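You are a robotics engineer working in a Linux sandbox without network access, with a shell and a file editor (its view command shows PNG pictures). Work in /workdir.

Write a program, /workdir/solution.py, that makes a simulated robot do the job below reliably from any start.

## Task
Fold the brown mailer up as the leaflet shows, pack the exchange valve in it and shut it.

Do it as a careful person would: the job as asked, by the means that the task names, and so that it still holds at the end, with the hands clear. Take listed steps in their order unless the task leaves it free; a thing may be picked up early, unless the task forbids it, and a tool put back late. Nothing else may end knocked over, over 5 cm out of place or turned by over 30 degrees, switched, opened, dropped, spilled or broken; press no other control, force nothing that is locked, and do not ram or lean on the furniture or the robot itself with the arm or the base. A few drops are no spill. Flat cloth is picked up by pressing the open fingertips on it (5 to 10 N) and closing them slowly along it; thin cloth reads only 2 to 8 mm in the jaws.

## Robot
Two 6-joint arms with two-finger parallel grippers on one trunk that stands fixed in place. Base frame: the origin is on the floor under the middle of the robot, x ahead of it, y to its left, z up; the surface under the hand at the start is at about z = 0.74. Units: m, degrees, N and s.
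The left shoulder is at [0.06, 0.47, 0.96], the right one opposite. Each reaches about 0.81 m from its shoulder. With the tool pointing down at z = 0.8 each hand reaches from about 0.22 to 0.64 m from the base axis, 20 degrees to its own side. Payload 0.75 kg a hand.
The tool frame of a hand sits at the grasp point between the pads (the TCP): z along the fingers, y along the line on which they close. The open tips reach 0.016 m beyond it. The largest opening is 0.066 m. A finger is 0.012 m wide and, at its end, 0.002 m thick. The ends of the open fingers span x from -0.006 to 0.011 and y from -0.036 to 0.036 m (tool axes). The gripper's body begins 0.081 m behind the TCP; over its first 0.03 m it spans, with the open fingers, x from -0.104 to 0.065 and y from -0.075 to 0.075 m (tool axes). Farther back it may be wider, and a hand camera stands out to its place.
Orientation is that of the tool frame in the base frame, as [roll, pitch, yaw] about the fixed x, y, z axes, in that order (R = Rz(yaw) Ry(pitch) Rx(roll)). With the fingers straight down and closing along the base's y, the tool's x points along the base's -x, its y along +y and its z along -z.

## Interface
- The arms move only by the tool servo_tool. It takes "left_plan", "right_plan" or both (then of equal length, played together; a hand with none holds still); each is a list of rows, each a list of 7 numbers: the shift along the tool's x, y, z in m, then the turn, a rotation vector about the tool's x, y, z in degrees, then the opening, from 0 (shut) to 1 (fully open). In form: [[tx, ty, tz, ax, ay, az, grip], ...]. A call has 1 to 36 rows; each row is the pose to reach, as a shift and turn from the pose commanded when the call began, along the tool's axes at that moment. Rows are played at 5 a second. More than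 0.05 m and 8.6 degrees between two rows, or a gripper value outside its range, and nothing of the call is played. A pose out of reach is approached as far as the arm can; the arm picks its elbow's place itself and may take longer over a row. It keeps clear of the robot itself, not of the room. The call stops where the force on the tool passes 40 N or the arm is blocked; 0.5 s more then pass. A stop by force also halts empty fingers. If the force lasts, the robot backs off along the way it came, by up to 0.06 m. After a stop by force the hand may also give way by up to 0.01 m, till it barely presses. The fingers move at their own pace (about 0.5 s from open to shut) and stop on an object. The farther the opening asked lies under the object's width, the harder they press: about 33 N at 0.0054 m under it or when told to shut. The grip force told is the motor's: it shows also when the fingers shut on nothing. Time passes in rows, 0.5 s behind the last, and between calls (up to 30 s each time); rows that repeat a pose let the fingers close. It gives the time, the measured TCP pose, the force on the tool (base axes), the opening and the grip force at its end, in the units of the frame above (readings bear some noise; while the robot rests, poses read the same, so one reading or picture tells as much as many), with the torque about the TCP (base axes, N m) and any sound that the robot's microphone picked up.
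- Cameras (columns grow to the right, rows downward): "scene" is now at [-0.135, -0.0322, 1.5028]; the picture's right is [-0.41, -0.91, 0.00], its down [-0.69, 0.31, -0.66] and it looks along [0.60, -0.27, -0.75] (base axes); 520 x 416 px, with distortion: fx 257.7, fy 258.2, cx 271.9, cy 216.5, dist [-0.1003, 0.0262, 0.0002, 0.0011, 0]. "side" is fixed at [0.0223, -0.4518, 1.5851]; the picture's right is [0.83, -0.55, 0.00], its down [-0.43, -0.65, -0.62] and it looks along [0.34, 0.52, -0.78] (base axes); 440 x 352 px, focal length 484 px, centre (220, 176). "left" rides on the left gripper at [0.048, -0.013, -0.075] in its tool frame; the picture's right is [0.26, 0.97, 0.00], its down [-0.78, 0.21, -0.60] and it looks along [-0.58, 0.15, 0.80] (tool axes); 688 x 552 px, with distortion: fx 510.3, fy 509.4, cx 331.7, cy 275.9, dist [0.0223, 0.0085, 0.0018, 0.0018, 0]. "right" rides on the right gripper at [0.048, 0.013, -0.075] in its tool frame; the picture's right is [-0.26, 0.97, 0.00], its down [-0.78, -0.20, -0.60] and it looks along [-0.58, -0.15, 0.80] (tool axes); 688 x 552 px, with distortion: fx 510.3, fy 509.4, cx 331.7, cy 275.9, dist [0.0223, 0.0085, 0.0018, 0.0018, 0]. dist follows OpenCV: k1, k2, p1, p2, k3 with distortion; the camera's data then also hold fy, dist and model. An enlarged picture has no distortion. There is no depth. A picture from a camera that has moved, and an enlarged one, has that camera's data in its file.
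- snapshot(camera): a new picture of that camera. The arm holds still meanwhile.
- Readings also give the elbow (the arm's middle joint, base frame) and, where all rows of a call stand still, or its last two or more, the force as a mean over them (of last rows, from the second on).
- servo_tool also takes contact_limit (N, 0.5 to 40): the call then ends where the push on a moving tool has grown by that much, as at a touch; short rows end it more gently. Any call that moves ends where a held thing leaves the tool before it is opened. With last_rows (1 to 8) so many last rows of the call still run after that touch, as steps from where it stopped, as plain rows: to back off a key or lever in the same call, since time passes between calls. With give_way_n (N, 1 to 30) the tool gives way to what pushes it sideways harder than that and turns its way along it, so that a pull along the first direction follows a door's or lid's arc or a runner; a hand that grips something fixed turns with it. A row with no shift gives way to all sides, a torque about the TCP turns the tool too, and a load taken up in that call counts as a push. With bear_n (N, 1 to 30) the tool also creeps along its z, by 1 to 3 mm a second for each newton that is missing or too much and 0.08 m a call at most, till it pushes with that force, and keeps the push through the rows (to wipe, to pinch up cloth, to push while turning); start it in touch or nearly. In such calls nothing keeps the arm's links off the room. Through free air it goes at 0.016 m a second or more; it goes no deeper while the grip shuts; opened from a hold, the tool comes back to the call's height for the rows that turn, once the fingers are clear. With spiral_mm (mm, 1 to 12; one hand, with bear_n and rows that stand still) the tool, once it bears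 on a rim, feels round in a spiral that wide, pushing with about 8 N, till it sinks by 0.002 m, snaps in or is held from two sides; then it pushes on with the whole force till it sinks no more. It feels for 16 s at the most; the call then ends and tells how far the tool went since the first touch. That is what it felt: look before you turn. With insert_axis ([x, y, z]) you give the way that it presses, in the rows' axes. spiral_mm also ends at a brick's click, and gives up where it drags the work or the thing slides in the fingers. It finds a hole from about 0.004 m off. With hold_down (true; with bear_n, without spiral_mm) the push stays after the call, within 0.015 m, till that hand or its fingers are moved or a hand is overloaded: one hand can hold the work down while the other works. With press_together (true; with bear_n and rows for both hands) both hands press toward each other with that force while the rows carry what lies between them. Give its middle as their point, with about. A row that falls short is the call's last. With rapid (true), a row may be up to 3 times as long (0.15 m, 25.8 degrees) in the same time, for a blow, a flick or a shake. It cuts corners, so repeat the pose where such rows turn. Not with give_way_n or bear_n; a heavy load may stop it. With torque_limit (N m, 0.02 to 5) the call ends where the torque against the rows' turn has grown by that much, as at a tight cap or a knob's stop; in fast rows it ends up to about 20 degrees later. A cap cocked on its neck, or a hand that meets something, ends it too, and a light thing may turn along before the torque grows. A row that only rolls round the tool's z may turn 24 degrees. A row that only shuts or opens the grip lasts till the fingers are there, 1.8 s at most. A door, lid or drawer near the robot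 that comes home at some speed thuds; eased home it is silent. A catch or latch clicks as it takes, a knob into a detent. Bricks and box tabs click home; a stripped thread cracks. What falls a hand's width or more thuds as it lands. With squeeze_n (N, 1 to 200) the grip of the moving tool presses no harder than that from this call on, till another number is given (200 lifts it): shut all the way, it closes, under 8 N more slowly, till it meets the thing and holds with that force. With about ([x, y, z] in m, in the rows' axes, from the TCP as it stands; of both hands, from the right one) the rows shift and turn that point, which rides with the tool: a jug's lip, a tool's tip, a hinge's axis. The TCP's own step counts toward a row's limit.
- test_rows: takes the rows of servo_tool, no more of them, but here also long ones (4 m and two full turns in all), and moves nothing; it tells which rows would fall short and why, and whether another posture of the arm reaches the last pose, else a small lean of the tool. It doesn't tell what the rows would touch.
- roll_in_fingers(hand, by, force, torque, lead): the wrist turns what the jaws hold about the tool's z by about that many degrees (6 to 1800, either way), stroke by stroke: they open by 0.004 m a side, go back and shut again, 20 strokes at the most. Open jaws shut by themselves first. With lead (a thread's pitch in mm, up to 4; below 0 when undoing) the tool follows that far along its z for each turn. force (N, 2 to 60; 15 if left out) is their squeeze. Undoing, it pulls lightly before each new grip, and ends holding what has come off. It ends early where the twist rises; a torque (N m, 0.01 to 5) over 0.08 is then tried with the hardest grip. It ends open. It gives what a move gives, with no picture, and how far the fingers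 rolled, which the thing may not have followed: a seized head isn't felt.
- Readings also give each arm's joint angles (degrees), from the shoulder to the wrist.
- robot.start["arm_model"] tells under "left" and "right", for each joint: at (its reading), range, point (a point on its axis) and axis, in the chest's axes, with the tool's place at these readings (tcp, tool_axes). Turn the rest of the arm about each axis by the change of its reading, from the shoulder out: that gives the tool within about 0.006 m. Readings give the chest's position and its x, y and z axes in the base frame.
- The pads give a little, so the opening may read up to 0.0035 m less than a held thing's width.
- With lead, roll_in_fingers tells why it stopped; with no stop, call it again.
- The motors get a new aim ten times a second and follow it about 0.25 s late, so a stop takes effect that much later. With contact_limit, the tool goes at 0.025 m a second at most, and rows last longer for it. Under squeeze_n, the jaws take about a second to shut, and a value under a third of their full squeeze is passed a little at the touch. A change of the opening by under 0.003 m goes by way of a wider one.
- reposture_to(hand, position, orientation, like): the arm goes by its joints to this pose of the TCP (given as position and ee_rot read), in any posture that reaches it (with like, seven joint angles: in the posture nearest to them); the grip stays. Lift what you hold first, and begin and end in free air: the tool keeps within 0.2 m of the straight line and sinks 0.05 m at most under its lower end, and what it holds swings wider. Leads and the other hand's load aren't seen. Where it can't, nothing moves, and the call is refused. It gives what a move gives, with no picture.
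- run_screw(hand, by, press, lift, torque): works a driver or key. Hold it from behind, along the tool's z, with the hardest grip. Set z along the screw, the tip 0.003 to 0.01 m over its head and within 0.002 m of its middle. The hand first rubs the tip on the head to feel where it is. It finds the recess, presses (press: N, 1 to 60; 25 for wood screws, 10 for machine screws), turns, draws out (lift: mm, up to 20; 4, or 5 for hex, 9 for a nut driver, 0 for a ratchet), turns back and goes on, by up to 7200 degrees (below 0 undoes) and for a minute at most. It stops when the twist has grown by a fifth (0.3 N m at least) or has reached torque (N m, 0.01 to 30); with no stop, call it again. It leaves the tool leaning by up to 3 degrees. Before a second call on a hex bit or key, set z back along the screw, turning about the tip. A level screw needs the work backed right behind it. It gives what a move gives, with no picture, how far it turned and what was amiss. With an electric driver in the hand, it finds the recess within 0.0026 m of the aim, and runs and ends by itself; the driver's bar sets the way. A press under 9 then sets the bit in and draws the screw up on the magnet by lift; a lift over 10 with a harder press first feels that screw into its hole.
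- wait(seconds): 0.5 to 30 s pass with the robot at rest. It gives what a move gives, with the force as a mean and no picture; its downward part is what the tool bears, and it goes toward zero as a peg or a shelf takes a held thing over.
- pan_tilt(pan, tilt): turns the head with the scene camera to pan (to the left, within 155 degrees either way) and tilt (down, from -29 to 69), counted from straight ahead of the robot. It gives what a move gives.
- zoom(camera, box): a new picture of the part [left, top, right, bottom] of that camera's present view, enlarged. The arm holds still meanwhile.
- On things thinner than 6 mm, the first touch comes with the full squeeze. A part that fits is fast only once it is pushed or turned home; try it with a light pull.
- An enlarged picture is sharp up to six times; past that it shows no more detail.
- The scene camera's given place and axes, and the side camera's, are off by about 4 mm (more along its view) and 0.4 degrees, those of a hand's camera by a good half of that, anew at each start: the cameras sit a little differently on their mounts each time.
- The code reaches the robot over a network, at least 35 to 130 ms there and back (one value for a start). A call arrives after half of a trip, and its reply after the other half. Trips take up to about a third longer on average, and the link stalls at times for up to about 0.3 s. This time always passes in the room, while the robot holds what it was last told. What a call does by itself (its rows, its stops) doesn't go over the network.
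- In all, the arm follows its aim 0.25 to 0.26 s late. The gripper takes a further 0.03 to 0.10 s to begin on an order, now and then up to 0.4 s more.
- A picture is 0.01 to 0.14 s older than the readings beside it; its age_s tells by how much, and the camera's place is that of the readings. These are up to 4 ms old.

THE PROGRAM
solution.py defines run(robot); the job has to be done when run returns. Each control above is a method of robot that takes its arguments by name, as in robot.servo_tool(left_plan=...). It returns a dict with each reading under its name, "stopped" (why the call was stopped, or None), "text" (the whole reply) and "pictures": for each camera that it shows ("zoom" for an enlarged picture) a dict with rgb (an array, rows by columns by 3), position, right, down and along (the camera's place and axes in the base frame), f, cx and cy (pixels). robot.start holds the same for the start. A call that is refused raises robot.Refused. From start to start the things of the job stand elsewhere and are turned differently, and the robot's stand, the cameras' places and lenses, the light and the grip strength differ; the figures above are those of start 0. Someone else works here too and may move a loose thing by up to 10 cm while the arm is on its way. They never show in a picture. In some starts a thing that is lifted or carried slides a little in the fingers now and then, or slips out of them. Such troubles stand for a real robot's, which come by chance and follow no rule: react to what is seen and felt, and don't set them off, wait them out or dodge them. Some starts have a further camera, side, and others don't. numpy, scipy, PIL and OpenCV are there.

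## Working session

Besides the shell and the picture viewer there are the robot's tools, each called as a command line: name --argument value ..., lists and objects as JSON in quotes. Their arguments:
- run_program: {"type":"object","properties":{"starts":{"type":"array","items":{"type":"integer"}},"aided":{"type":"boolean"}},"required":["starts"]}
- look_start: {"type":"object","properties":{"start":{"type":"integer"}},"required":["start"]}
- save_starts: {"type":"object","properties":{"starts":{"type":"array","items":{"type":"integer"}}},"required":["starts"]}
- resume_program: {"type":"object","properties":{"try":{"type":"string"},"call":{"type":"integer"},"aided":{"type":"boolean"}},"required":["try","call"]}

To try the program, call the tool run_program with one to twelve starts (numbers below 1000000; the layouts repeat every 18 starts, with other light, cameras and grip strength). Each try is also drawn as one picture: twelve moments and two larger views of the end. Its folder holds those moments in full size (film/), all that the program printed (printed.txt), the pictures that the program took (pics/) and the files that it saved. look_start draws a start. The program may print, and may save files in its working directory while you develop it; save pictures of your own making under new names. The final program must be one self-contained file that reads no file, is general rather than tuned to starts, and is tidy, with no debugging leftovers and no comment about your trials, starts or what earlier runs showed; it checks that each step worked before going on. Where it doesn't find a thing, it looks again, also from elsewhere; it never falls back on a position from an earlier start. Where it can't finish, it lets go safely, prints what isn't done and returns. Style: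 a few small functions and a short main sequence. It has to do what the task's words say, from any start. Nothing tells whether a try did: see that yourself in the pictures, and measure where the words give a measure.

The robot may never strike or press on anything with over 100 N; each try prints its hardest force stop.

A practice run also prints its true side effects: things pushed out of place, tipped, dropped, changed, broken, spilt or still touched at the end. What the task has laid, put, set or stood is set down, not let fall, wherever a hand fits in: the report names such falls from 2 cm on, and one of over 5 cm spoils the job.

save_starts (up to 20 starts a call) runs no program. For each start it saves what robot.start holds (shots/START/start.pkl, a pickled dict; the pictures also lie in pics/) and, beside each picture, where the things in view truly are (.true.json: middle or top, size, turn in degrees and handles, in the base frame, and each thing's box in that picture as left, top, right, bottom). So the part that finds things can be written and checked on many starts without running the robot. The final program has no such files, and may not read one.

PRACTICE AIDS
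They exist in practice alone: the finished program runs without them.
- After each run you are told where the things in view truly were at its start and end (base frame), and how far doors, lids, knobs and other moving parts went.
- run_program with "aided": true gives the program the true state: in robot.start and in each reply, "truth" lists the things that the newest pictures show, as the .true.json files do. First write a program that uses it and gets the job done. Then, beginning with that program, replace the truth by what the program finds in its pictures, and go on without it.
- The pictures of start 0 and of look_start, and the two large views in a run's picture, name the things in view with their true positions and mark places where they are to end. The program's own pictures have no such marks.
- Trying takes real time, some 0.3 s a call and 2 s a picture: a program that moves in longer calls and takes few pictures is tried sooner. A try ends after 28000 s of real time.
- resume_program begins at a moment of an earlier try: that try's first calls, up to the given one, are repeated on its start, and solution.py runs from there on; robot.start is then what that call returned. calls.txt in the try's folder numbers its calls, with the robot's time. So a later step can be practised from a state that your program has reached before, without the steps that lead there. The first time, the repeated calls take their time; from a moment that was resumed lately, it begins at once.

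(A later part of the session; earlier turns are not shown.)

```bash
cd /workdir; ls; wc -l p/*.py; nproc; free -g
```

```text
__pycache__
mk
p
p_old1
p_old2
p_old3
pics
runs
shots
solution.py
start0
w
  314 p/a_base.py
  269 p/b_sight.py
  100 p/b_survey.py
  424 p/c_steps.py
  107 p/d_main.py
   83 p/dev.py
   30 p/e1.py
   31 p/e2.py
    7 p/e3.py
    7 p/e4.py
    3 p/e5.py
   21 p/e6.py
   22 p/e7.py
   39 p/e8.py
 1457 total
2
               total        used        free      shared  buff/cache   available
Mem:               3           0           3           0           0           3
Swap:              0           0           0
```

```bash
cd /workdir; cat p/a_base.py
```

```text
"""Folds the roll-end mailer as its leaflet shows, packs the exchange valve and shuts the lid.

Lengths are in mm and angles in degrees. Most poses are given in the box frame: its origin is on the
table under the middle of the box's bottom, X points to the right, Y to the lid and Z up.
"""
import contextlib
import re

import cv2
import numpy as np
from scipy.spatial.transform import Rotation

TABLE = 740.0
LEFT, RIGHT = -1, 1
SIDES = (LEFT, RIGHT)
NAME = {LEFT: 'left', RIGHT: 'right'}


class Trouble(Exception):
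    """A step did not go as it should."""


# ---------------------------------------------------------------- poses

def vec(*values):
    return np.array(values, float)


def unit(v):
    return np.asarray(v, float) / np.linalg.norm(v)


def turn(rotvec):
    return cv2.Rodrigues(np.radians(np.asarray(rotvec, float)))[0]


def rotvec(R):
    return Rotation.from_matrix(R).as_rotvec(degrees=True)


def rx(a):
    return turn([a, 0, 0])


def ry(a):
    return turn([0, a, 0])


def rz(a):
    return turn([0, 0, a])


def pose(p=(0, 0, 0), R=np.eye(3)):
    T = np.eye(4)
    T[:3, :3], T[:3, 3] = R, p
    return T


def place(x, y, yaw):
    return pose((x, y, TABLE), rz(yaw))


def heading(T):
    return np.degrees(np.arctan2(T[1, 0], T[0, 0]))


def carry(T, points):
    return np.asarray(points, float) @ T[:3, :3].T + T[:3, 3]


def tool(side, out=0, back=0, spin=0):
    """Fingers down, closing along Y, camera outward; then spun, leaned outward and leaned back."""
    return rx(-back) @ ry(side * out) @ rz(side * spin) @ np.diag([side, -side, -1.0])


# ---------------------------------------------------------------- the mailer

CARD = 3.0
WALL = [(-95, 59), (95, 59), (95, 117), (-95, 117)]
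NOTCH = [(10.6, 117), (9, 111), (5, 107.5), (0, 106.3), (-5, 107.5), (-9, 111), (-10.6, 117)]
EAR = [(95, 62.4), (146, 62.4), (149.8, 66), (149.8, 99.2), (124, 113.3), (95, 115.3)]
INNER = [(163, 57), (219, 53.5), (219, 42.5), (222.3, 40.5), (222.3, 22), (219, 20)]
WING = [(87.2, 119.3), (94, 120), (100, 122.7), (106, 127), (112, 133), (124, 148.5), (136, 168),
        (136, 207.5), (87.2, 224.5)]
FLAP = [(82.5, 231.3), (82.5, 260), (81, 269), (76, 277), (69, 281.7), (60, 283)]


def panels():
    """name -> (parent, direction away from the crease, the crease's place on it, outline when flat)"""
    def rect(x0, x1, y0, y1):
        return np.array([(x0, y0), (x1, y0), (x1, y1), (x0, y1)], float)

    table = {
        'bottom': (None, (0, 0), 0, rect(-98.3, 98.3, -59, 59)),
        'front': ('bottom', (0, -1), 59, np.array(WALL[:3] + NOTCH + WALL[3:]) * (1, -1)),
        'back': ('bottom', (0, 1), 59, rect(-95, 95, 59, 117.2)),
        'lid': ('back', (0, 1), 117.2, rect(-87.2, 87.2, 117.2, 231.3)),
        'flap': ('lid', (0, 1), 231.3, np.vstack([FLAP, np.array(FLAP[::-1]) * (-1, 1)]))}
    for s in SIDES:
        for name, parent, at, outline in (
                ('front ear', 'front', 95, np.array(EAR) * (1, -1)),
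                ('back ear', 'back', 95, np.array(EAR)),
                ('outer', 'bottom', 98.3, rect(98.3, 156.4, -60.5, 60.5)),
                ('top', ('outer', s), 156.4, rect(156.4, 163, -57, 57)),
                ('inner', ('top', s), 163, np.vstack([INNER, np.array(INNER[::-1]) * (1, -1)])),
                ('wing', 'lid', 87.2, np.array(WING))):
            table[name, s] = (parent, (s, 0), at, outline * (s, 1))
    return table


PANELS = panels()


def side_creases(side):
    return ('outer', side), ('top', side), ('inner', side)


def folded(name, angles):
    """Takes a panel from the flat blank to where it is with the creases at these angles."""
    parent, away, at, _ = PANELS[name]
    if parent is None:
        return np.eye(4)
    R = turn(vec(away[1], -away[0], 0) * angles.get(name, 0))
    crease = vec(away[0] * at, away[1] * at, CARD / 2)
    return folded(parent, angles) @ pose(crease - R @ crease, R)


# ---------------------------------------------------------------- the arms

UPPER, ELBOW_SET, FOREARM, HAND, TIP, JAWS = 300.0, 60.0, 300.0, 215.6, 16.0, 66.0
FLANGE = ry(90)
SAG = vec(0, .17, .15, .8, .5, .5)          # degrees a joint hangs, per N m of weight
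SOFT = vec(.53, .23, .215, 1, .7, 1.2)      # degrees a joint gives, per N m of load
STICK = vec(.25, .15, .42, .12, .12, .25)   # degrees a joint trails by its friction
STICK_LOAD = vec(0, .085, 0, 0, 0, 0)       # and per N m of weight
LOWEST, HIGHEST = vec(-175, -104, 2, -175, -105, -175), vec(175, 70, 178, 175, 126, 175)


def shoulder(side):
    return vec(60, -470 * side, 960)


def chain(side, q):
    """The pose of the fingertips, and a point and the axis of each joint."""
    top = shoulder(side)
    R0 = rz(side * q[0])
    R1 = R0 @ ry(q[1])
    R2 = R1 @ ry(q[2] - 90)
    R3 = R2 @ rx(side * q[3])
    R4 = R3 @ ry(q[4])
    R = R4 @ rx(side * q[5]) @ FLANGE
    elbow = top + R1 @ (ELBOW_SET, 0, UPPER)
    wrist = elbow + FOREARM * R2[:, 0]
    axes = [side * R0[:, 2], R0[:, 1], R1[:, 1], side * R2[:, 0], R3[:, 1], side * R4[:, 0]]
    return pose(wrist + HAND * R[:, 2], R), np.array([top, top, elbow, wrist, wrist, wrist]), np.array(axes)


def joints_for(side, T):
    """The two sets of joint angles that put the fingertips at T: with the wrist bent as usual, and flipped."""
    d = T[:3, 3] - HAND * T[:3, 2] - shoulder(side)
    reach, upper = np.linalg.norm(d), np.hypot(ELBOW_SET, UPPER)
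    if reach > upper + FOREARM:
        raise Trouble(f'a place is out of the {NAME[side]} arm\'s reach')
    bend = np.degrees(np.arctan2(ELBOW_SET, UPPER))
    q0 = np.degrees(np.arctan2(d[1], d[0]))
    q1 = 90 - bend - np.degrees(np.arctan2(d[2], np.hypot(d[0], d[1]))
                                + np.arccos((upper ** 2 + reach ** 2 - FOREARM ** 2) / (2 * upper * reach)))
    q2 = 180 + bend - np.degrees(np.arccos((upper ** 2 + FOREARM ** 2 - reach ** 2) / (2 * upper * FOREARM)))
    a, b, c = Rotation.from_matrix((rz(q0) @ ry(q1 + q2 - 90)).T @ T[:3, :3] @ FLANGE.T).as_euler('XYX', True)
    return np.array([(side * q0, q1, q2, side * a, b, side * c),
                     (side * q0, q1, q2, side * (a - 180 * np.sign(a)), -b, side * (c - 180 * np.sign(c)))])


def nearest(postures, q):
    return postures[np.abs(postures - q).sum(1).argmin()]


class Arm:
    """One arm: how its readings differ from the truth, and what it was last told."""

    def __init__(self, side, reading):
        self.side, self.name = side, NAME[side]
        self.offset, self.base, self.holds = np.zeros(6), np.eye(4), 0
        self.rest(reading)

    def rest(self, reading):
        """At the start and after a stop, the arm is told to be where it is."""
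        self.play, self.force = np.zeros(6), np.zeros(3)
        self.q = self.read(reading)
        self.told = chain(self.side, self.q)[0]
        self.grip = min(JAWS, 1000 * reading[self.name + '_width'])

    def read(self, reading):
        rough = np.delete(reading[self.name + '_joint angles'], 2)
        R = Rotation.from_euler('xyz', reading[self.name + '_ee_rot'], degrees=True).as_matrix()
        T = pose(1000 * vec(*reading[self.name + '_position']) + TIP * R[:, 2], R)
        fine = nearest(joints_for(self.side, T), rough)
        return (fine + rough) / 2 if np.abs(fine - rough).max() < 1 else rough

    def true_pose(self, q):
        return self.base @ chain(self.side, q + self.offset)[0]

    def solve(self, T):
        return joints_for(self.side, np.linalg.inv(self.base) @ T) - self.offset

    def order(self):
        """The pose to ask for, so that the soft joints come to rest at self.q, pushing with self.force."""
        T, points, axes = chain(self.side, self.q)
        masses = ((1, .8, points[1:3].mean(0)), (2, .7, points[2:4].mean(0)),
                  (5, .85, points[3] + 75 * T[:3, 2] - 10 * T[:3, 0]))
        weight = sum(np.cross(axes, at - points)[:, 2] * -9.81e-3 * kg * (np.arange(6) <= last)
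                     for last, kg, at in masses)
        load = np.cross(axes, T[:3, 3] - points) @ self.force / 1000
        lead = SOFT * load - SAG * weight + self.play * (STICK + STICK_LOAD * np.abs(weight))
        if np.any(self.q + lead < LOWEST) or np.any(self.q + lead > HIGHEST):
            raise Trouble(f'a joint of the {self.name} arm would reach its end')
        self.told = chain(self.side, self.q + lead)[0]
        return self.told


def tcp(T):
    return (T[:3, 3] - TIP * T[:3, 2]) / 1000


class Cell:
    """The robot with both arms, and what is known of the mailer."""

    def __init__(self, robot):
        self.robot, self.reading = robot, robot.start
        self.arms = {s: Arm(s, robot.start) for s in SIDES}
        self.box, self.angles, self.valve = place(360, 0, -90), dict.fromkeys(PANELS, 0.0), None
        self.head, self.overview = np.eye(4), None

    def call(self, control, **arguments):
        reply = getattr(self.robot, control)(**arguments)
        if 'left_position' in reply:
            self.reading = reply
        return reply

    def tips(self, side):
        """Where the fingertips are, in the box frame."""
        arm = self.arms[side]
        return np.linalg.inv(self.box) @ arm.true_pose(arm.read(self.reading))

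    def aim(self, side):
        """Where the fingertips were sent, in the box frame."""
        arm = self.arms[side]
        return np.linalg.inv(self.box) @ arm.true_pose(arm.q)

    def width(self, side):
        return 1000 * self.reading[NAME[side] + '_width']

    def jump(self, side, T, flip=False):
        """Goes by the joints, through free air, to a pose in the base frame; flip bends the wrist the other way."""
        arm = self.arms[side]
        q = arm.solve(T)[int(flip)]
        arm.play, arm.q, arm.force = np.sign(q - arm.read(self.reading)), q, np.zeros(3)
        T = arm.order()
        self.call('reposture_to', hand=arm.name, position=tcp(T).tolist(), like=np.insert(q, 2, 0).tolist(),
                  orientation=Rotation.from_matrix(T[:3, :3]).as_euler('xyz', True).tolist())

    def steps(self, side, way, speed):
        """Cuts a list of waypoints into rows of (pose, opening, force), all in the box frame."""
        arm, rows = self.arms[side], []
        T, grip, force = self.aim(side), arm.grip, self.box[:3, :3].T @ arm.force
        for point in way:
            goal = point['T'] if 'T' in point else pose(point.get('p', T[:3, 3]), point.get('R', T[:3, :3]))
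            shift = goal[:3, 3] + point.get('by', 0) - T[:3, 3]
            spin = rotvec(T[:3, :3].T @ goal[:3, :3])
            opening, push = point.get('grip', grip) - grip, np.subtract(point.get('force', force), force)
            count = max(point.get('rows', 1), int(np.ceil(max(
                np.linalg.norm(shift) * 5 / point.get('speed', speed) + np.linalg.norm(push) / 10,
                np.linalg.norm(spin) / 6.5 + np.linalg.norm(push) / 20))))
            rows += [(pose(T[:3, 3] + shift * k, T[:3, :3] @ turn(spin * k)), grip + opening * k, force + push * k)
                     for k in np.arange(1, count + 1) / count]
            T, grip, force = rows[-1]
        return rows

    def plan(self, side, rows):
        """Turns rows into those that servo_tool takes."""
        arm = self.arms[side]
        start, plan = arm.told, []
        for T, arm.grip, force in rows:
            q = nearest(arm.solve(self.box @ T), arm.q)
            arm.play = np.clip(arm.play + (q - arm.q) / .08, -1, 1)
            arm.q, arm.force = q, self.box[:3, :3] @ force
            arm.holds *= arm.grip < 1
            goal = arm.order()
            plan.append([*(start[:3, :3].T @ (tcp(goal) - tcp(start))),
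                         *rotvec(start[:3, :3].T @ goal[:3, :3]), np.clip(arm.grip / JAWS, 0, 1)])
        return np.round(plan, 6).tolist()

    def move(self, ways, speed=150, **options):
        """Moves the hands along their waypoints: dicts of T or p and R, by, grip, force, rows and speed."""
        rows = {s: self.steps(s, way, speed) for s, way in ways.items()}
        while count := max(map(len, rows.values())):
            rows = {s: own + own[-1:] * (count - len(own)) for s, own in rows.items()}
            plans = {NAME[s] + '_plan': self.plan(s, own[:36]) for s, own in rows.items()}
            stopped = self.call('servo_tool', **plans, **options)['stopped']
            if any(self.width(s) < arm.holds for s, arm in self.arms.items()):
                raise Trouble('a hand has lost its hold')
            if not stopped:
                rows = {s: own[36:] for s, own in rows.items()}
                continue
            if 'left the tool' not in stopped:
                raise Trouble(f'a move was stopped ({stopped})')
            # Card that slides between the fingers counts as a thing let go, and both arms go slack where they are.
            row = int(re.search(r'in row (\d+)|$', stopped).group(1) or 36)
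            left = {s: rows[s][min(row, count) - 1:] if s in rows else self.steps(s, [{}], speed) for s in SIDES}
            for s, arm in self.arms.items():
                arm.rest(self.reading)
                arm.grip = left[s][0][1]
            rows = {s: self.steps(s, [{}] + [dict(T=T, grip=grip, force=force) for T, grip, force in own], 200)
                    for s, own in left.items()}
```

```bash
cd /workdir; cat p/c_steps.py
```

```text
# ---------------------------------------------------------------- moves

FREE = dict(force=(0, 0, 0), rows=2)
WALL_PLACE, VALVE_ASIDE = place(420, 0, -90), place(576, -290, -90)


def corner(R, grip=0, toward=(0, 0, -1)):
    """From the middle of the fingertips to the lowest inner corner of the finger that lies that way."""
    y = R[:, 1] * np.sign(R[:, 1] @ toward + 1e-9)
    return y * grip / 2 + R[:, 0] * (2.5 + 6 * np.clip(-10 * R[2, 0], -1, 1))


def rest_place(side):
    return vec(side * 290, -15, 200)


def enter(c, side, R, flip=False):
    """Takes up an orientation out at the side, where the hand has room to swing."""
    c.jump(side, c.box @ pose(rest_place(side), R), flip)


def grab(c, side, way, least=1, most=4.5):
    """Goes along the waypoints, shuts the jaws and checks that they hold something of the right width."""
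    c.move({side: way + [dict(grip=0, rows=5), dict(rows=2)]})
    if not least < c.width(side) < most:
        raise Trouble(f'the {NAME[side]} hand has missed its grip')
    c.arms[side].holds = least


def withdraw(c):
    """Sets the valve down if it is held, lets go and takes both hands out of the way, back along their fingers."""
    for arm in c.arms.values():
        loaded, arm.holds = 20 < arm.holds < c.width(arm.side), 0
        arm.rest(c.reading)
        if loaded:
            with contextlib.suppress(Trouble):
                c.move({arm.side: [dict(by=vec(0, 0, 12 - c.aim(arm.side)[2, 3]), grip=0)]}, contact_limit=15)
            arm.rest(c.reading)
    for s, arm in c.arms.items():
        T = c.aim(s)
        if np.linalg.norm(T[:3, 3] - rest_place(s)) > 60:
            c.move({s: [dict(grip=min(JAWS, arm.grip + 15 * (arm.grip > 1)), rows=3), dict(T=T @ pose((0, 0, -75))),
                        dict(by=vec(s * 40, 0, 50)), dict(p=rest_place(s))]}, speed=100, squeeze_n=200)
        enter(c, s, tool(s, 25))


def press(c, spots, force):
    """Puts shut fingertips on the card and presses; spots gives a point and an orientation for each hand."""
    ways = {}
    for s, (spot, R) in spots.items():
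        enter(c, s, R)
        p = vec(0, 0, 2 * abs(R[2, 1])) + spot - corner(R)
        ways[s] = [dict(p=(p[0] + s * 40, p[1], 125), grip=0), dict(p=p + (0, 0, 10)), dict(p=p, speed=30),
                   dict(force=(0, 0, -force), rows=3)]
    c.move(ways)


def let_go(c, *sides):
    c.move({s: [FREE, dict(by=vec(0, 0, 10), speed=50), dict(by=vec(s * 40, 0, 110)), dict(p=rest_place(s), speed=190)]
            for s in sides})


def slide(c, goal, forces):
    """Both hands move on as they are, and take the blank along."""
    step = np.linalg.inv(c.box) @ goal
    ways = {}
    for s in SIDES:
        T = step @ c.aim(s)
        rub = -.4 * forces[s][2] * unit(T[:3, 3] - c.aim(s)[:3, 3])
        ways[s] = [dict(force=forces[s] + rub, rows=3), dict(T=T, rows=20), dict(force=forces[s], rows=2)]
    c.move(ways, speed=190)
    c.box = goal


def drag(c, goal):
    """Slides the mailer over the table, with the fingertips on two spots that are in easy reach all the way."""
    blank = c.angles['back'] < 20
    flat = ((128, 0), (195, 0), (0, 0), (64, 0), (122, 85), (108, 185))[:6 if blank else 2]
    spots = np.array([(s * x, y, CARD) if c.angles['outer', s] < 45 else (s * 95, -25, 61) for s in SIDES for x, y in flat])
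    x, y, _ = np.stack([carry(T, spots) for T in (c.box, goal)]).T
    left, right = ((np.hypot(x - 360, y + 140 * s) + 20 * (290 - x).clip(0)).max(1) for s in SIDES)
    cost = left[:, None] + right + 20 * (255 - (y[:, None] - y).min(2)).clip(0)
    R = rz((heading(goal) - heading(c.box)) / 2)
    best = np.unravel_index(cost.argmin(), cost.shape)
    press(c, {s: (spots[k], R @ tool(s, 29, 10 if blank else -5)) for s, k in zip(SIDES, best)}, 6)
    slide(c, goal, {s: (0, 0, -6) for s in SIDES})
    let_go(c, *SIDES)


def scoop(side, lean, back=0):
    """Closing along X with the camera to the back, leaned so that the outer finger is a ramp."""
    return ry(side * lean) @ tool(side, 0, back, 90)


def push_edge(c, side, spot, R):
    """Sets the outer fingertip on the table and pushes it against a cut edge; the other hand takes up the push.

    Gives the way from the spot on the edge to the middle of the fingertips.
    """
    inward, hold = vec(-side, 0, 0), c.box[:3, :3].T @ c.arms[-side].force
    off = -corner(R, 40, -inward)
    start = spot - 5 * inward + off
    enter(c, side, R, flip=True)
    c.move({side: [dict(p=start + (0, 0, 110), grip=40), dict(p=start + (0, 0, 8)), dict(p=start, speed=20),
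                   dict(force=(0, 0, -5), rows=2)]})
    off[2] = c.tips(side)[2, 3]
    c.move({side: [dict(p=spot - 5 * inward + off, force=4 * inward - (0, 0, 5), rows=2), dict(p=spot + off, rows=3),
                   dict(force=13 * inward - (0, 0, 5), rows=4)],
            -side: [dict(rows=5), dict(force=hold - 8 * inward, rows=4)]})
    tell(c,'push',SIDES)
    return off


def raise_wing(c):
    """Lifts the left wing by friction: the fingertip keeps pushing on its edge and swings up round the crease."""
    wing, spot = ('wing', LEFT), vec(-136, 188, 0)
    press(c, {RIGHT: ((-5, 185, CARD), tool(RIGHT, 35, -15))}, 15)
    off, way = push_edge(c, LEFT, spot, scoop(LEFT, 15, 4)), [dict(force=(13, 0, 0), rows=2)]
    for a in range(3, 40, 3):
        T = folded(wing, {wing: a})
        way.append(dict(p=carry(T, spot) + off, force=T[:3, :3] @ (13, 0, np.interp(a, (0, 15, 25, 45), (1.3, 4.3, 4.3, 2.4)))))
    c.move({LEFT: way + [dict(rows=8)]}); tell(c,'pried',SIDES)
    c.move({LEFT: [FREE, dict(by=vec(-30, 0, 25), speed=80), dict(by=vec(-30, 0, 80)), dict(p=rest_place(LEFT))],
            RIGHT: [dict(force=(0, 0, -15), rows=2)]})
    let_go(c, RIGHT)


def wing_grasp(back, wing, depth=111):
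    T = folded(('wing', LEFT), {'back': back, ('wing', LEFT): wing})
    return T @ pose((-depth, 182, CARD / 2), rx(-90) @ tool(LEFT, 78))


def fold_back(c):
    press(c, {RIGHT: ((-30, -10, CARD), tool(RIGHT, 25, -3, 15))}, 15)
    T = wing_grasp(0, 36)
    R = T[:3, :3]
    under = vec(-112, 182, 1) - corner(R, 30)
    enter(c, LEFT, R, flip=True)
    grab(c, LEFT, [dict(p=under + (-45, 0, 70), grip=30), dict(p=under + (-40, 0, 8)), dict(p=under + (-35, 0, 0), speed=30),
                   dict(p=under, speed=50), dict(T=T, grip=0, rows=5)])
    tell(c,'pinch',SIDES)

    def at(a, lift, down):
        return dict(T=wing_grasp(a, np.interp(a, (10, 45, 90, 145), (36, 3, 0, -18))), force=rx(a) @ (0, -down, lift))

    c.move({LEFT: [at(a, np.interp(a, (0, 15, 25, 45), (.5, 3, 3, 1.6)), -1) for a in range(3, 82, 3)]}); tell(c,'80',SIDES)
    slide(c, WALL_PLACE, {LEFT: (0, -1.5, 0), RIGHT: (0, 0, -6)}); tell(c,'slid',SIDES)
    c.move({LEFT: [at(81, 1.5, 4)]})
    let_go(c, RIGHT)
    c.move({LEFT: [at(a, 1.5, np.interp(a, (95, 152), (5, 2))) for a in range(84, 153, 4)]}); tell(c,'over',[LEFT])
    press(c, {RIGHT: ((20, 11, 34), tool(RIGHT, 25, 5))}, 3); tell(c,'touch',SIDES)
    c.move({RIGHT: [dict(by=vec(0, -7, -12), force=(0, 0, -6), speed=20), dict(rows=3)]}); tell(c,'F6',SIDES)
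    c.move({RIGHT: [dict(force=(0, 0, -12), rows=3), dict(rows=3)]}); tell(c,'F12',SIDES)
    c.call('wait', seconds=12); tell(c,'held',[RIGHT])
    c.move({RIGHT: [FREE, dict(by=vec(0, 10, 20), speed=50)]})
    let_go(c, RIGHT)
    c.move({LEFT: [at(a, 0, 3) for a in range(148, 87, -6)] + [at(85, 0, 0)]})
    c.move({LEFT: [dict(grip=40, rows=3), dict(by=vec(-70, 0, 0)), dict(p=rest_place(LEFT))]}); tell(c,'off',[LEFT])


def tipped(angle):
    """The blank tipped up about its back crease."""
    R = rx(-angle)
    return pose((0, 59, 0) - R @ (0, 59, 0), R)


def raise_front(c):
    hold = wing_grasp(c.angles['back'], 5)
    enter(c, LEFT, hold[:3, :3], flip=True)
    grab(c, LEFT, [dict(p=hold[:3, 3] - (70, 0, 0), grip=45), dict(T=hold, speed=80)])
    c.move({LEFT: [dict(T=tipped(a) @ hold) for a in range(3, 31, 3)]}); tell(c,'tipped',[LEFT])

    def at(tip, a, down=0):
        T = tipped(tip) @ folded('front', {'front': a}) @ pose((40, -84, CARD / 2), rx(90) @ tool(RIGHT))
        return dict(T=T, force=(0, 0, -down))

    T = at(15, 21)['T']
    enter(c, RIGHT, T[:3, :3])
    grab(c, RIGHT, [dict(p=T[:3, 3] + (190, 25, 80), grip=JAWS), dict(p=T[:3, 3] + (140, 12, 8)), dict(T=T)])
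    tell(c,'both',SIDES)
    c.move({RIGHT: [at(15 - k, 21 + 3 * k, 3) for k in range(1, 16)],
             LEFT: [dict(T=wing_grasp(c.angles['back'] - 30 + 2.8 * k, 5)) for k in range(1, 16)]})
    c.move({LEFT: [dict(T=wing_grasp(86, 5)), dict(grip=45, rows=3), dict(by=vec(-70, 0, 0)), dict(p=rest_place(LEFT))]})
    c.move({RIGHT: [at(0, a, 3) for a in range(69, 109, 3)]})
    c.call('wait', seconds=2)
    c.move({RIGHT: [at(0, a, 1) for a in range(100, 59, -5)] + [dict(grip=25, force=(0, 0, 0), rows=3), dict(by=vec(0, -22, 40)),
                    dict(by=vec(60, 0, 80)), dict(p=rest_place(RIGHT))]})


def fold_front(c):
    press(c, {RIGHT: ((108, 14, CARD), tool(RIGHT, 40))}, 14)
    R = tool(LEFT, 10, -20)
    enter(c, LEFT, R)

    def at(a, push=0):
        T = folded('front', {'front': a})
        return dict(p=carry(T, (35, -104, 0)) - corner(R, 25, (0, -1, 0)), force=T[:3, 2] * push)

    first = at(30)['p']
    c.move({LEFT: [dict(p=(-120, -130, 150), grip=25), dict(p=first + (0, 0, 60)), dict(p=first, speed=80)]
            + [at(a, 3.5 * (a > 45)) for a in range(36, 157, 6)]}); tell(c,'over',SIDES)
    c.move({LEFT: [at(156, 8), dict(rows=3)]}); tell(c,'F8',SIDES)
    c.call('wait', seconds=12); tell(c,'held',[LEFT])
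    c.move({LEFT: [at(a) for a in range(145, 69, -15)]
            + [dict(by=vec(0, -10, 45)), dict(p=(-150, -110, 150)), dict(p=rest_place(LEFT))]})
    let_go(c, RIGHT)


def fold_ears(c, s):
    press(c, {-s: ((-s * 128, -5, CARD), tool(-s, 29))}, 15)
    for wall, y, R, upto in (('back', 92, tool(s, 58), 140), ('front', -90, tool(s, 20, 0, 45), 150)):
        ear = (wall + ' ear', s)

        def at(a, push=0):
            T = folded(ear, {**c.angles, ear: a})
            swing = np.interp(a, (30, 140), (0, -35 * s * (wall == 'back')))
            return dict(p=carry(T, (s * 134, y, -6)), R=rz(swing) @ R, force=T[:3, 2] * push)

        if c.angles[ear] > 68:
            continue
        enter(c, s, R, flip=wall == 'back')
        first = at(min(0, c.angles[ear]) - 15)['p']
        c.move({s: [dict(p=first + (s * 60, 0, 70 if wall == 'back' else 110), grip=0), dict(p=first + (s * 25, 0, 15)),
                    dict(p=first)] + [at(a, 1.5) for a in range(0, upto + 1, 10)]}, speed=100)
        tell(c,wall,[s]); c.call('wait', seconds=6)
        c.move({s: [at(a) for a in range(upto - 15, 59, -15)] + [dict(by=vec(s * 50, 0, 60)), dict(p=rest_place(s))]})
    let_go(c, -s)


def square_walls(c, s):
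    R = tool(s, 35)
    enter(c, s, R)
    c.move({s: [dict(p=(s * 175, 115, 135), grip=0), dict(p=(s * 118, 115, 125)), dict(p=(s * 118, 53, 125), speed=60), dict(rows=3),
                dict(p=(s * 118, 80, 125), speed=30), dict(p=(s * 175, 80, 135)), dict(p=(s * 140, -100, 90)), dict(p=(s * 80, -100, 42)),
                dict(p=(s * 80, -61, 42), speed=60), dict(rows=3), dict(p=(s * 80, -75, 42), speed=30), dict(p=(s * 140, -85, 90)), dict(p=rest_place(s))]})


def hold_bottom(c, s):
    press(c, {s: ((s * 25, -9, CARD), tool(s, 29, -7, 180))}, 22)


def lift_side(c, s):
    """Wedges a finger under the edge of a flat side and breaks the crease of its outer wall."""
    def at(a):
        return dict(p=carry(folded(('outer', s), {('outer', s): a}), (s * 196, -5, 0)) + off, force=(0, 0, 0))

    hold_bottom(c, -s)
    square_walls(c, s); tell(c,'squared',[-s])
    off = push_edge(c, s, vec(s * 219, -5, 0), scoop(s, 45))
    c.move({s: [at(a) for a in range(3, 76, 4)] + [dict(rows=5)], -s: [dict(force=(0, 0, -22), rows=10)]}); fine(c,s,'lifted')
    c.move({s: [at(a) for a in range(65, 19, -9)] + [dict(by=vec(s * 70, 0, 40)), dict(p=rest_place(s))]})
    let_go(c, -s)


def on_side(s, angles, r, R, push=0, gap=None):
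    """A fingertip on an inner wall, r from its crease; with gap, the other finger is so far behind the outer wall."""
    T = folded(('inner', s), dict(zip(side_creases(s), angles)))
    p = carry(T, (s * (163 + r), -25, 0))
    grip = 0 if gap is None else min(JAWS, (gap + max(0, 99.8 - s * p[0])) / abs(R[0, 1]))
    return dict(p=p - corner(R, grip, (-s, 0, 0)), R=R, grip=grip, force=push * T[:3, 2])


def crease_side(c, s):
    """Pushes a side wall up and breaks the crease at its top, by a push close to that crease."""
    R, (outer, top, inner) = scoop(s, 50), (c.angles[name] for name in side_creases(s))
    start = on_side(s, (max(3, outer - 10), top, inner), 44, R)
    hold_bottom(c, -s)
    enter(c, s, R, flip=True)
    c.move({s: [{**start, 'by': vec(s * 50, 0, 15)}, {**start, 'speed': 60}]
            + [on_side(s, (a, top + 5, inner + 5), 40, R, 1.5) for a in np.linspace(outer, 90, 10)]}); fine(c,s,'outer up')
    c.move({s: [{**on_side(s, (90, 8, 10), 12, R), 'speed': 60}] + [on_side(s, (90, a, 14), 12, R, 9) for a in range(16, 89, 8)]}); fine(c,s,'arc')
    c.move({s: [dict(force=(-s * 4, 0, -20), rows=3), dict(rows=2)]})
    c.call('wait', seconds=6); fine(c,s,'bar')
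    c.move({s: [FREE, dict(by=vec(s * 10, 0, 15), speed=60), dict(p=(s * 175, -25, 85), speed=80), dict(p=rest_place(s))]})
    let_go(c, -s)


def roll_side(c, s):
    """Rolls the inner wall down between the fingers, pinches the two walls together and works the tabs home."""
    outer, top, inner = (c.angles[name] for name in side_creases(s))
    bend, R = top + inner, scoop(s, 15, 4)
    start = on_side(s, (outer - 14, bend / 2, bend / 2), 35, R, gap=32)
    way = [{**start, 'by': vec(s * 30, 0, 25)}, {**start, 'speed': 60}]
    for k in np.linspace(.2, 1, 5):
        half = bend / 2 + 5 * k
        way.append(on_side(s, (outer - 14 + (104 - outer) * k, half, half), 35, R, 1.5, 32 - 25 * k * k))
    hold_bottom(c, -s)
    enter(c, s, scoop(s, -10, 4))
    c.move({s: way}); fine(c,s,'up')
    way = []
    for a in np.linspace(bend + 18, 175, 11):
        top = np.interp(a, (76, 100, 155, 178), (66, 86, 86, 68))
        way.append(on_side(s, (90, top, a - top), np.interp(a, (105, 150), (35, 45)),
                           scoop(s, np.interp(a, (90, 140), (15, 3)), 4), 3, np.interp(a, (76, 110), (7, 0))))
    grab(c, s, way + [dict(grip=0, by=vec(s * 2, 0, 1), rows=4)], 6, 16); fine(c,s,'pinch')
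    c.move({s: [dict(rows=3), dict(force=(0, 0, -19), rows=3), dict(by=vec(0, 0, -7), speed=10), dict(rows=3)]}, squeeze_n=14); fine(c,s,'slid')
    c.move({s: [dict(force=(0, 0, -10), rows=5), dict(R=scoop(s, -7, 4), rows=6), dict(rows=3)]}, squeeze_n=200); fine(c,s,'rocked')
    c.move({s: [dict(R=scoop(s, 0, 4), grip=20, force=(0, 0, 0), rows=4), dict(rows=2)]}); fine(c,s,'open')
    R = tool(s, 5, -8)
    p = vec(s * 91, -25, 62) - R[:, 0] * 2.5
    c.move({s: [dict(by=vec(0, 0, 75)), dict(p=p + (0, 0, 20), R=R, grip=0), dict(p=p, speed=40),
                dict(force=(0, 0, -25), rows=4), dict(rows=6)]}); fine(c,s,'pressed')
    let_go(c, s)
    let_go(c, -s)


def on_valve(where, lean, back=0, up=0):
    """The right hand's pose with its fingers round the valve's middle, or that much to the back and above."""
    along = pose((where[0, 3], where[1, 3], 0), rz((heading(where) + 90) % 180 - 90))
    return along @ pose((0, back, up + 23), rx(lean)) @ pose((0, 0, -11), tool(RIGHT))


def take_valve(c, lean):
    """Grips the valve by its middle, having looked again from just above it; gives its place."""
    c.jump(RIGHT, c.box @ on_valve(find_valve(c), lean, up=115))
    here = find_valve(c)
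    grab(c, RIGHT, [dict(T=on_valve(here, lean, up=100), grip=JAWS), dict(rows=2), dict(T=on_valve(here, lean, up=45)),
                    dict(T=on_valve(here, lean), speed=80), dict(rows=2)], 31, 39); tell(c,'grip',[RIGHT])
    return here


def set_valve_aside(c):
    here, there = take_valve(c, 0), np.linalg.inv(c.box) @ VALVE_ASIDE
    c.move({RIGHT: [dict(T=on_valve(here, 0, up=14), force=(0, 0, 3), speed=50), dict(T=on_valve(there, 0, up=14)),
                    dict(T=on_valve(there, 0), force=(0, 0, 0), speed=30), dict(rows=2)]}); tell(c,'set',[RIGHT])
    c.move({RIGHT: [dict(grip=JAWS, rows=4), dict(by=vec(0, 0, 130))]})
    c.jump(RIGHT, place(345, -290, -90) @ pose((0, 0, 200), tool(RIGHT, 25)))


def on_flap(c, s, angle, down=0):
    T = folded('flap', {**c.angles, 'flap': angle}) @ pose((s * 52, 253, CARD / 2), rx(-90) @ tool(s, 58))
    return dict(T=T, force=(0, 0, -down))


def take_flap(c, s):
    T = on_flap(c, s, c.angles['flap'])['T']
    enter(c, s, T[:3, :3], flip=True)
    grab(c, s, [dict(T=T @ pose((0, 0, -70)), grip=50), dict(T=T, speed=80)])
    c.move({s: [on_flap(c, s, c.angles['flap'], 7)]}); tell(c,'flap held',[s])


def leave_flap(c, s):
    c.move({s: [FREE, dict(grip=25, rows=3), dict(T=c.aim(s) @ pose((0, 0, -70))), dict(p=rest_place(s))]})


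def fold_flap(c, s):
    c.move({s: [on_flap(c, s, a, np.interp(a, (0, 100), (8, 5))) for a in range(5, 101, 5)]}); tell(c,'100',[s])
    c.call('wait', seconds=3)
    c.move({s: [on_flap(c, s, a, 5) for a in range(94, 53, -5)]})
    c.angles['flap'] = 54


def fold_wing(c, s):
    wing = ('wing', s)

    def held(a):
        return folded(wing, {**c.angles, wing: a}) @ pose((s * 111, 190, CARD / 2), rx(-90) @ tool(s, 78))

    def squeezed(a, push=0):
        p = carry(folded(wing, {wing: a}), (s * 124, 183, 0))
        grip = p[2] + np.interp(a, (100, 130), (14, -2))
        T = folded('lid', c.angles) @ pose(p - (0, 0, grip / 2), rx(-90) @ tool(s, 78))
        return dict(T=T, grip=grip, force=(-s * push * np.sin(np.radians(a)), 0, 0))

    T = held(c.angles[wing])
    enter(c, s, T[:3, :3], flip=True)
    grab(c, s, [dict(T=T @ pose((0, 0, -70)), grip=50), dict(T=T, speed=80)]); tell(c,'wing held',SIDES)
    c.move({s: [dict(T=held(a)) for a in range(5, 106, 5)]}); tell(c,'105',SIDES)
    c.call('wait', seconds=3)
    c.move({s: [dict(T=held(a)) for a in range(99, 53, -5)] + [dict(grip=25, rows=3), dict(T=held(54) @ pose((0, 0, -45)))]})
    c.move({s: [{**squeezed(54), 'by': vec(s * 45, 0, 0)}] + [squeezed(a, 5) for a in range(52, 153, 5)],
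            -s: [dict(rows=12), dict(force=(s * 3, 0, -7), rows=5)]}, speed=100); tell(c,'155',SIDES)
    c.call('wait', seconds=7); tell(c,'155',SIDES)
    c.move({s: [squeezed(a) for a in range(140, 109, -15)] + [{**squeezed(90), 'grip': JAWS, 'by': vec(0, -6, 0), 'rows': 3},
                dict(by=vec(s * 70, 0, 0)), dict(p=rest_place(s))], -s: [dict(force=(0, 0, -5), rows=3)]})


def pack(c):
    """Carries the valve low over the table to the box's side, then over the wall and down between the walls."""
    def at(back, up, **more):
        return dict(T=on_valve(np.eye(4), 13, back, up), **more)

    here = take_valve(c, 13)
    c.move({RIGHT: [dict(T=on_valve(here, 13, up=15), force=(0, 0, 3), speed=50)]})
    if here[0, 3] > 130:
        c.move({RIGHT: [dict(by=vec(max(0, 280 - here[0, 3]), 0, 0)), at(-22, 15, by=vec(280, 0, 0))]})
        look(c)
    c.move({RIGHT: [dict(by=vec(0, 0, 65)), at(-22, 80), at(-22, 35, speed=80), at(6, 12, speed=60),
                    at(6, 3, force=(0, 0, 0), speed=20), dict(rows=2)]}); tell(c,'set',[RIGHT])
    c.move({RIGHT: [dict(grip=46, rows=4), at(-2, 40, speed=60), at(-35, 80), dict(p=rest_place(RIGHT))]})


def fold_lid_side(c, s):
    """One hand holds the tuck flap, and folds it if it is still flat; the other folds the wing."""
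    take_flap(c, -s)
    if c.angles['flap'] < 40:
        fold_flap(c, -s)
    fold_wing(c, s)
    leave_flap(c, -s)


def shut(c):
    def at(lid, flap, push=0):
        back = np.interp(lid, (0, 4, 30, 60), (c.angles['back'], 91, 90, 86))
        T = folded('flap', {'back': back, 'lid': lid, 'flap': flap})
        R = tool(LEFT, 12, np.interp(lid, (0, 55), (-22, -42)))
        return dict(p=carry(T, (30, 258, -1)), R=R, force=T[:3, :3] @ (0, np.interp(lid, (4, 20), (0, 2.5)), push))

    stop = rz(28) @ tool(RIGHT, 52)
    behind = carry(folded('back', c.angles), (55, 90, -6))
    enter(c, RIGHT, stop)
    enter(c, LEFT, at(0, 0)['R'])
    first = at(0, c.angles['flap'] - 5)['p']
    c.move({RIGHT: [dict(p=behind + (130, 40, 40), grip=0), dict(p=behind + (0, 15, 0)), dict(p=behind, speed=30)],
            LEFT: [dict(p=first + (-150, 0, 60), grip=0), dict(p=first + (0, 8, 20)), dict(p=first, speed=60)]}); tell(c,'ready',SIDES)
    way = [at(4, 58, 2), at(7, 72, 3), at(10, 88, 5)] + [at(a, np.interp(a, (10, 30, 60, 70, 82), (88, 98, 106, 106, 97)), 5) for a in range(14, 83, 4)]
    trace(c, {LEFT: way, RIGHT: [dict(rows=14), dict(force=(0, -3, 0), rows=6)]}, 5, speed=100)
    c.call('wait', seconds=3); tell(c,'in',[LEFT])
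    c.move({LEFT: [dict(force=(0, 0, -2), rows=3), dict(by=vec(0, -18, 10), speed=30)], RIGHT: [FREE]}); tell(c,'let',[LEFT])
    c.move({LEFT: [dict(by=vec(0, 0, 45)), dict(p=(0, -35, 120), R=tool(LEFT, 12, -35)), dict(p=(0, -40, 61), speed=50), dict(force=(0, 0, -3), rows=3), dict(rows=5)]}); tell(c,'pressed',[LEFT])
    c.move({LEFT: [FREE, dict(by=vec(0, 0, 60)), dict(p=rest_place(LEFT))],
            RIGHT: [dict(by=vec(0, 15, 0), speed=50), dict(by=vec(130, 25, 40)), dict(p=rest_place(RIGHT))]})
```

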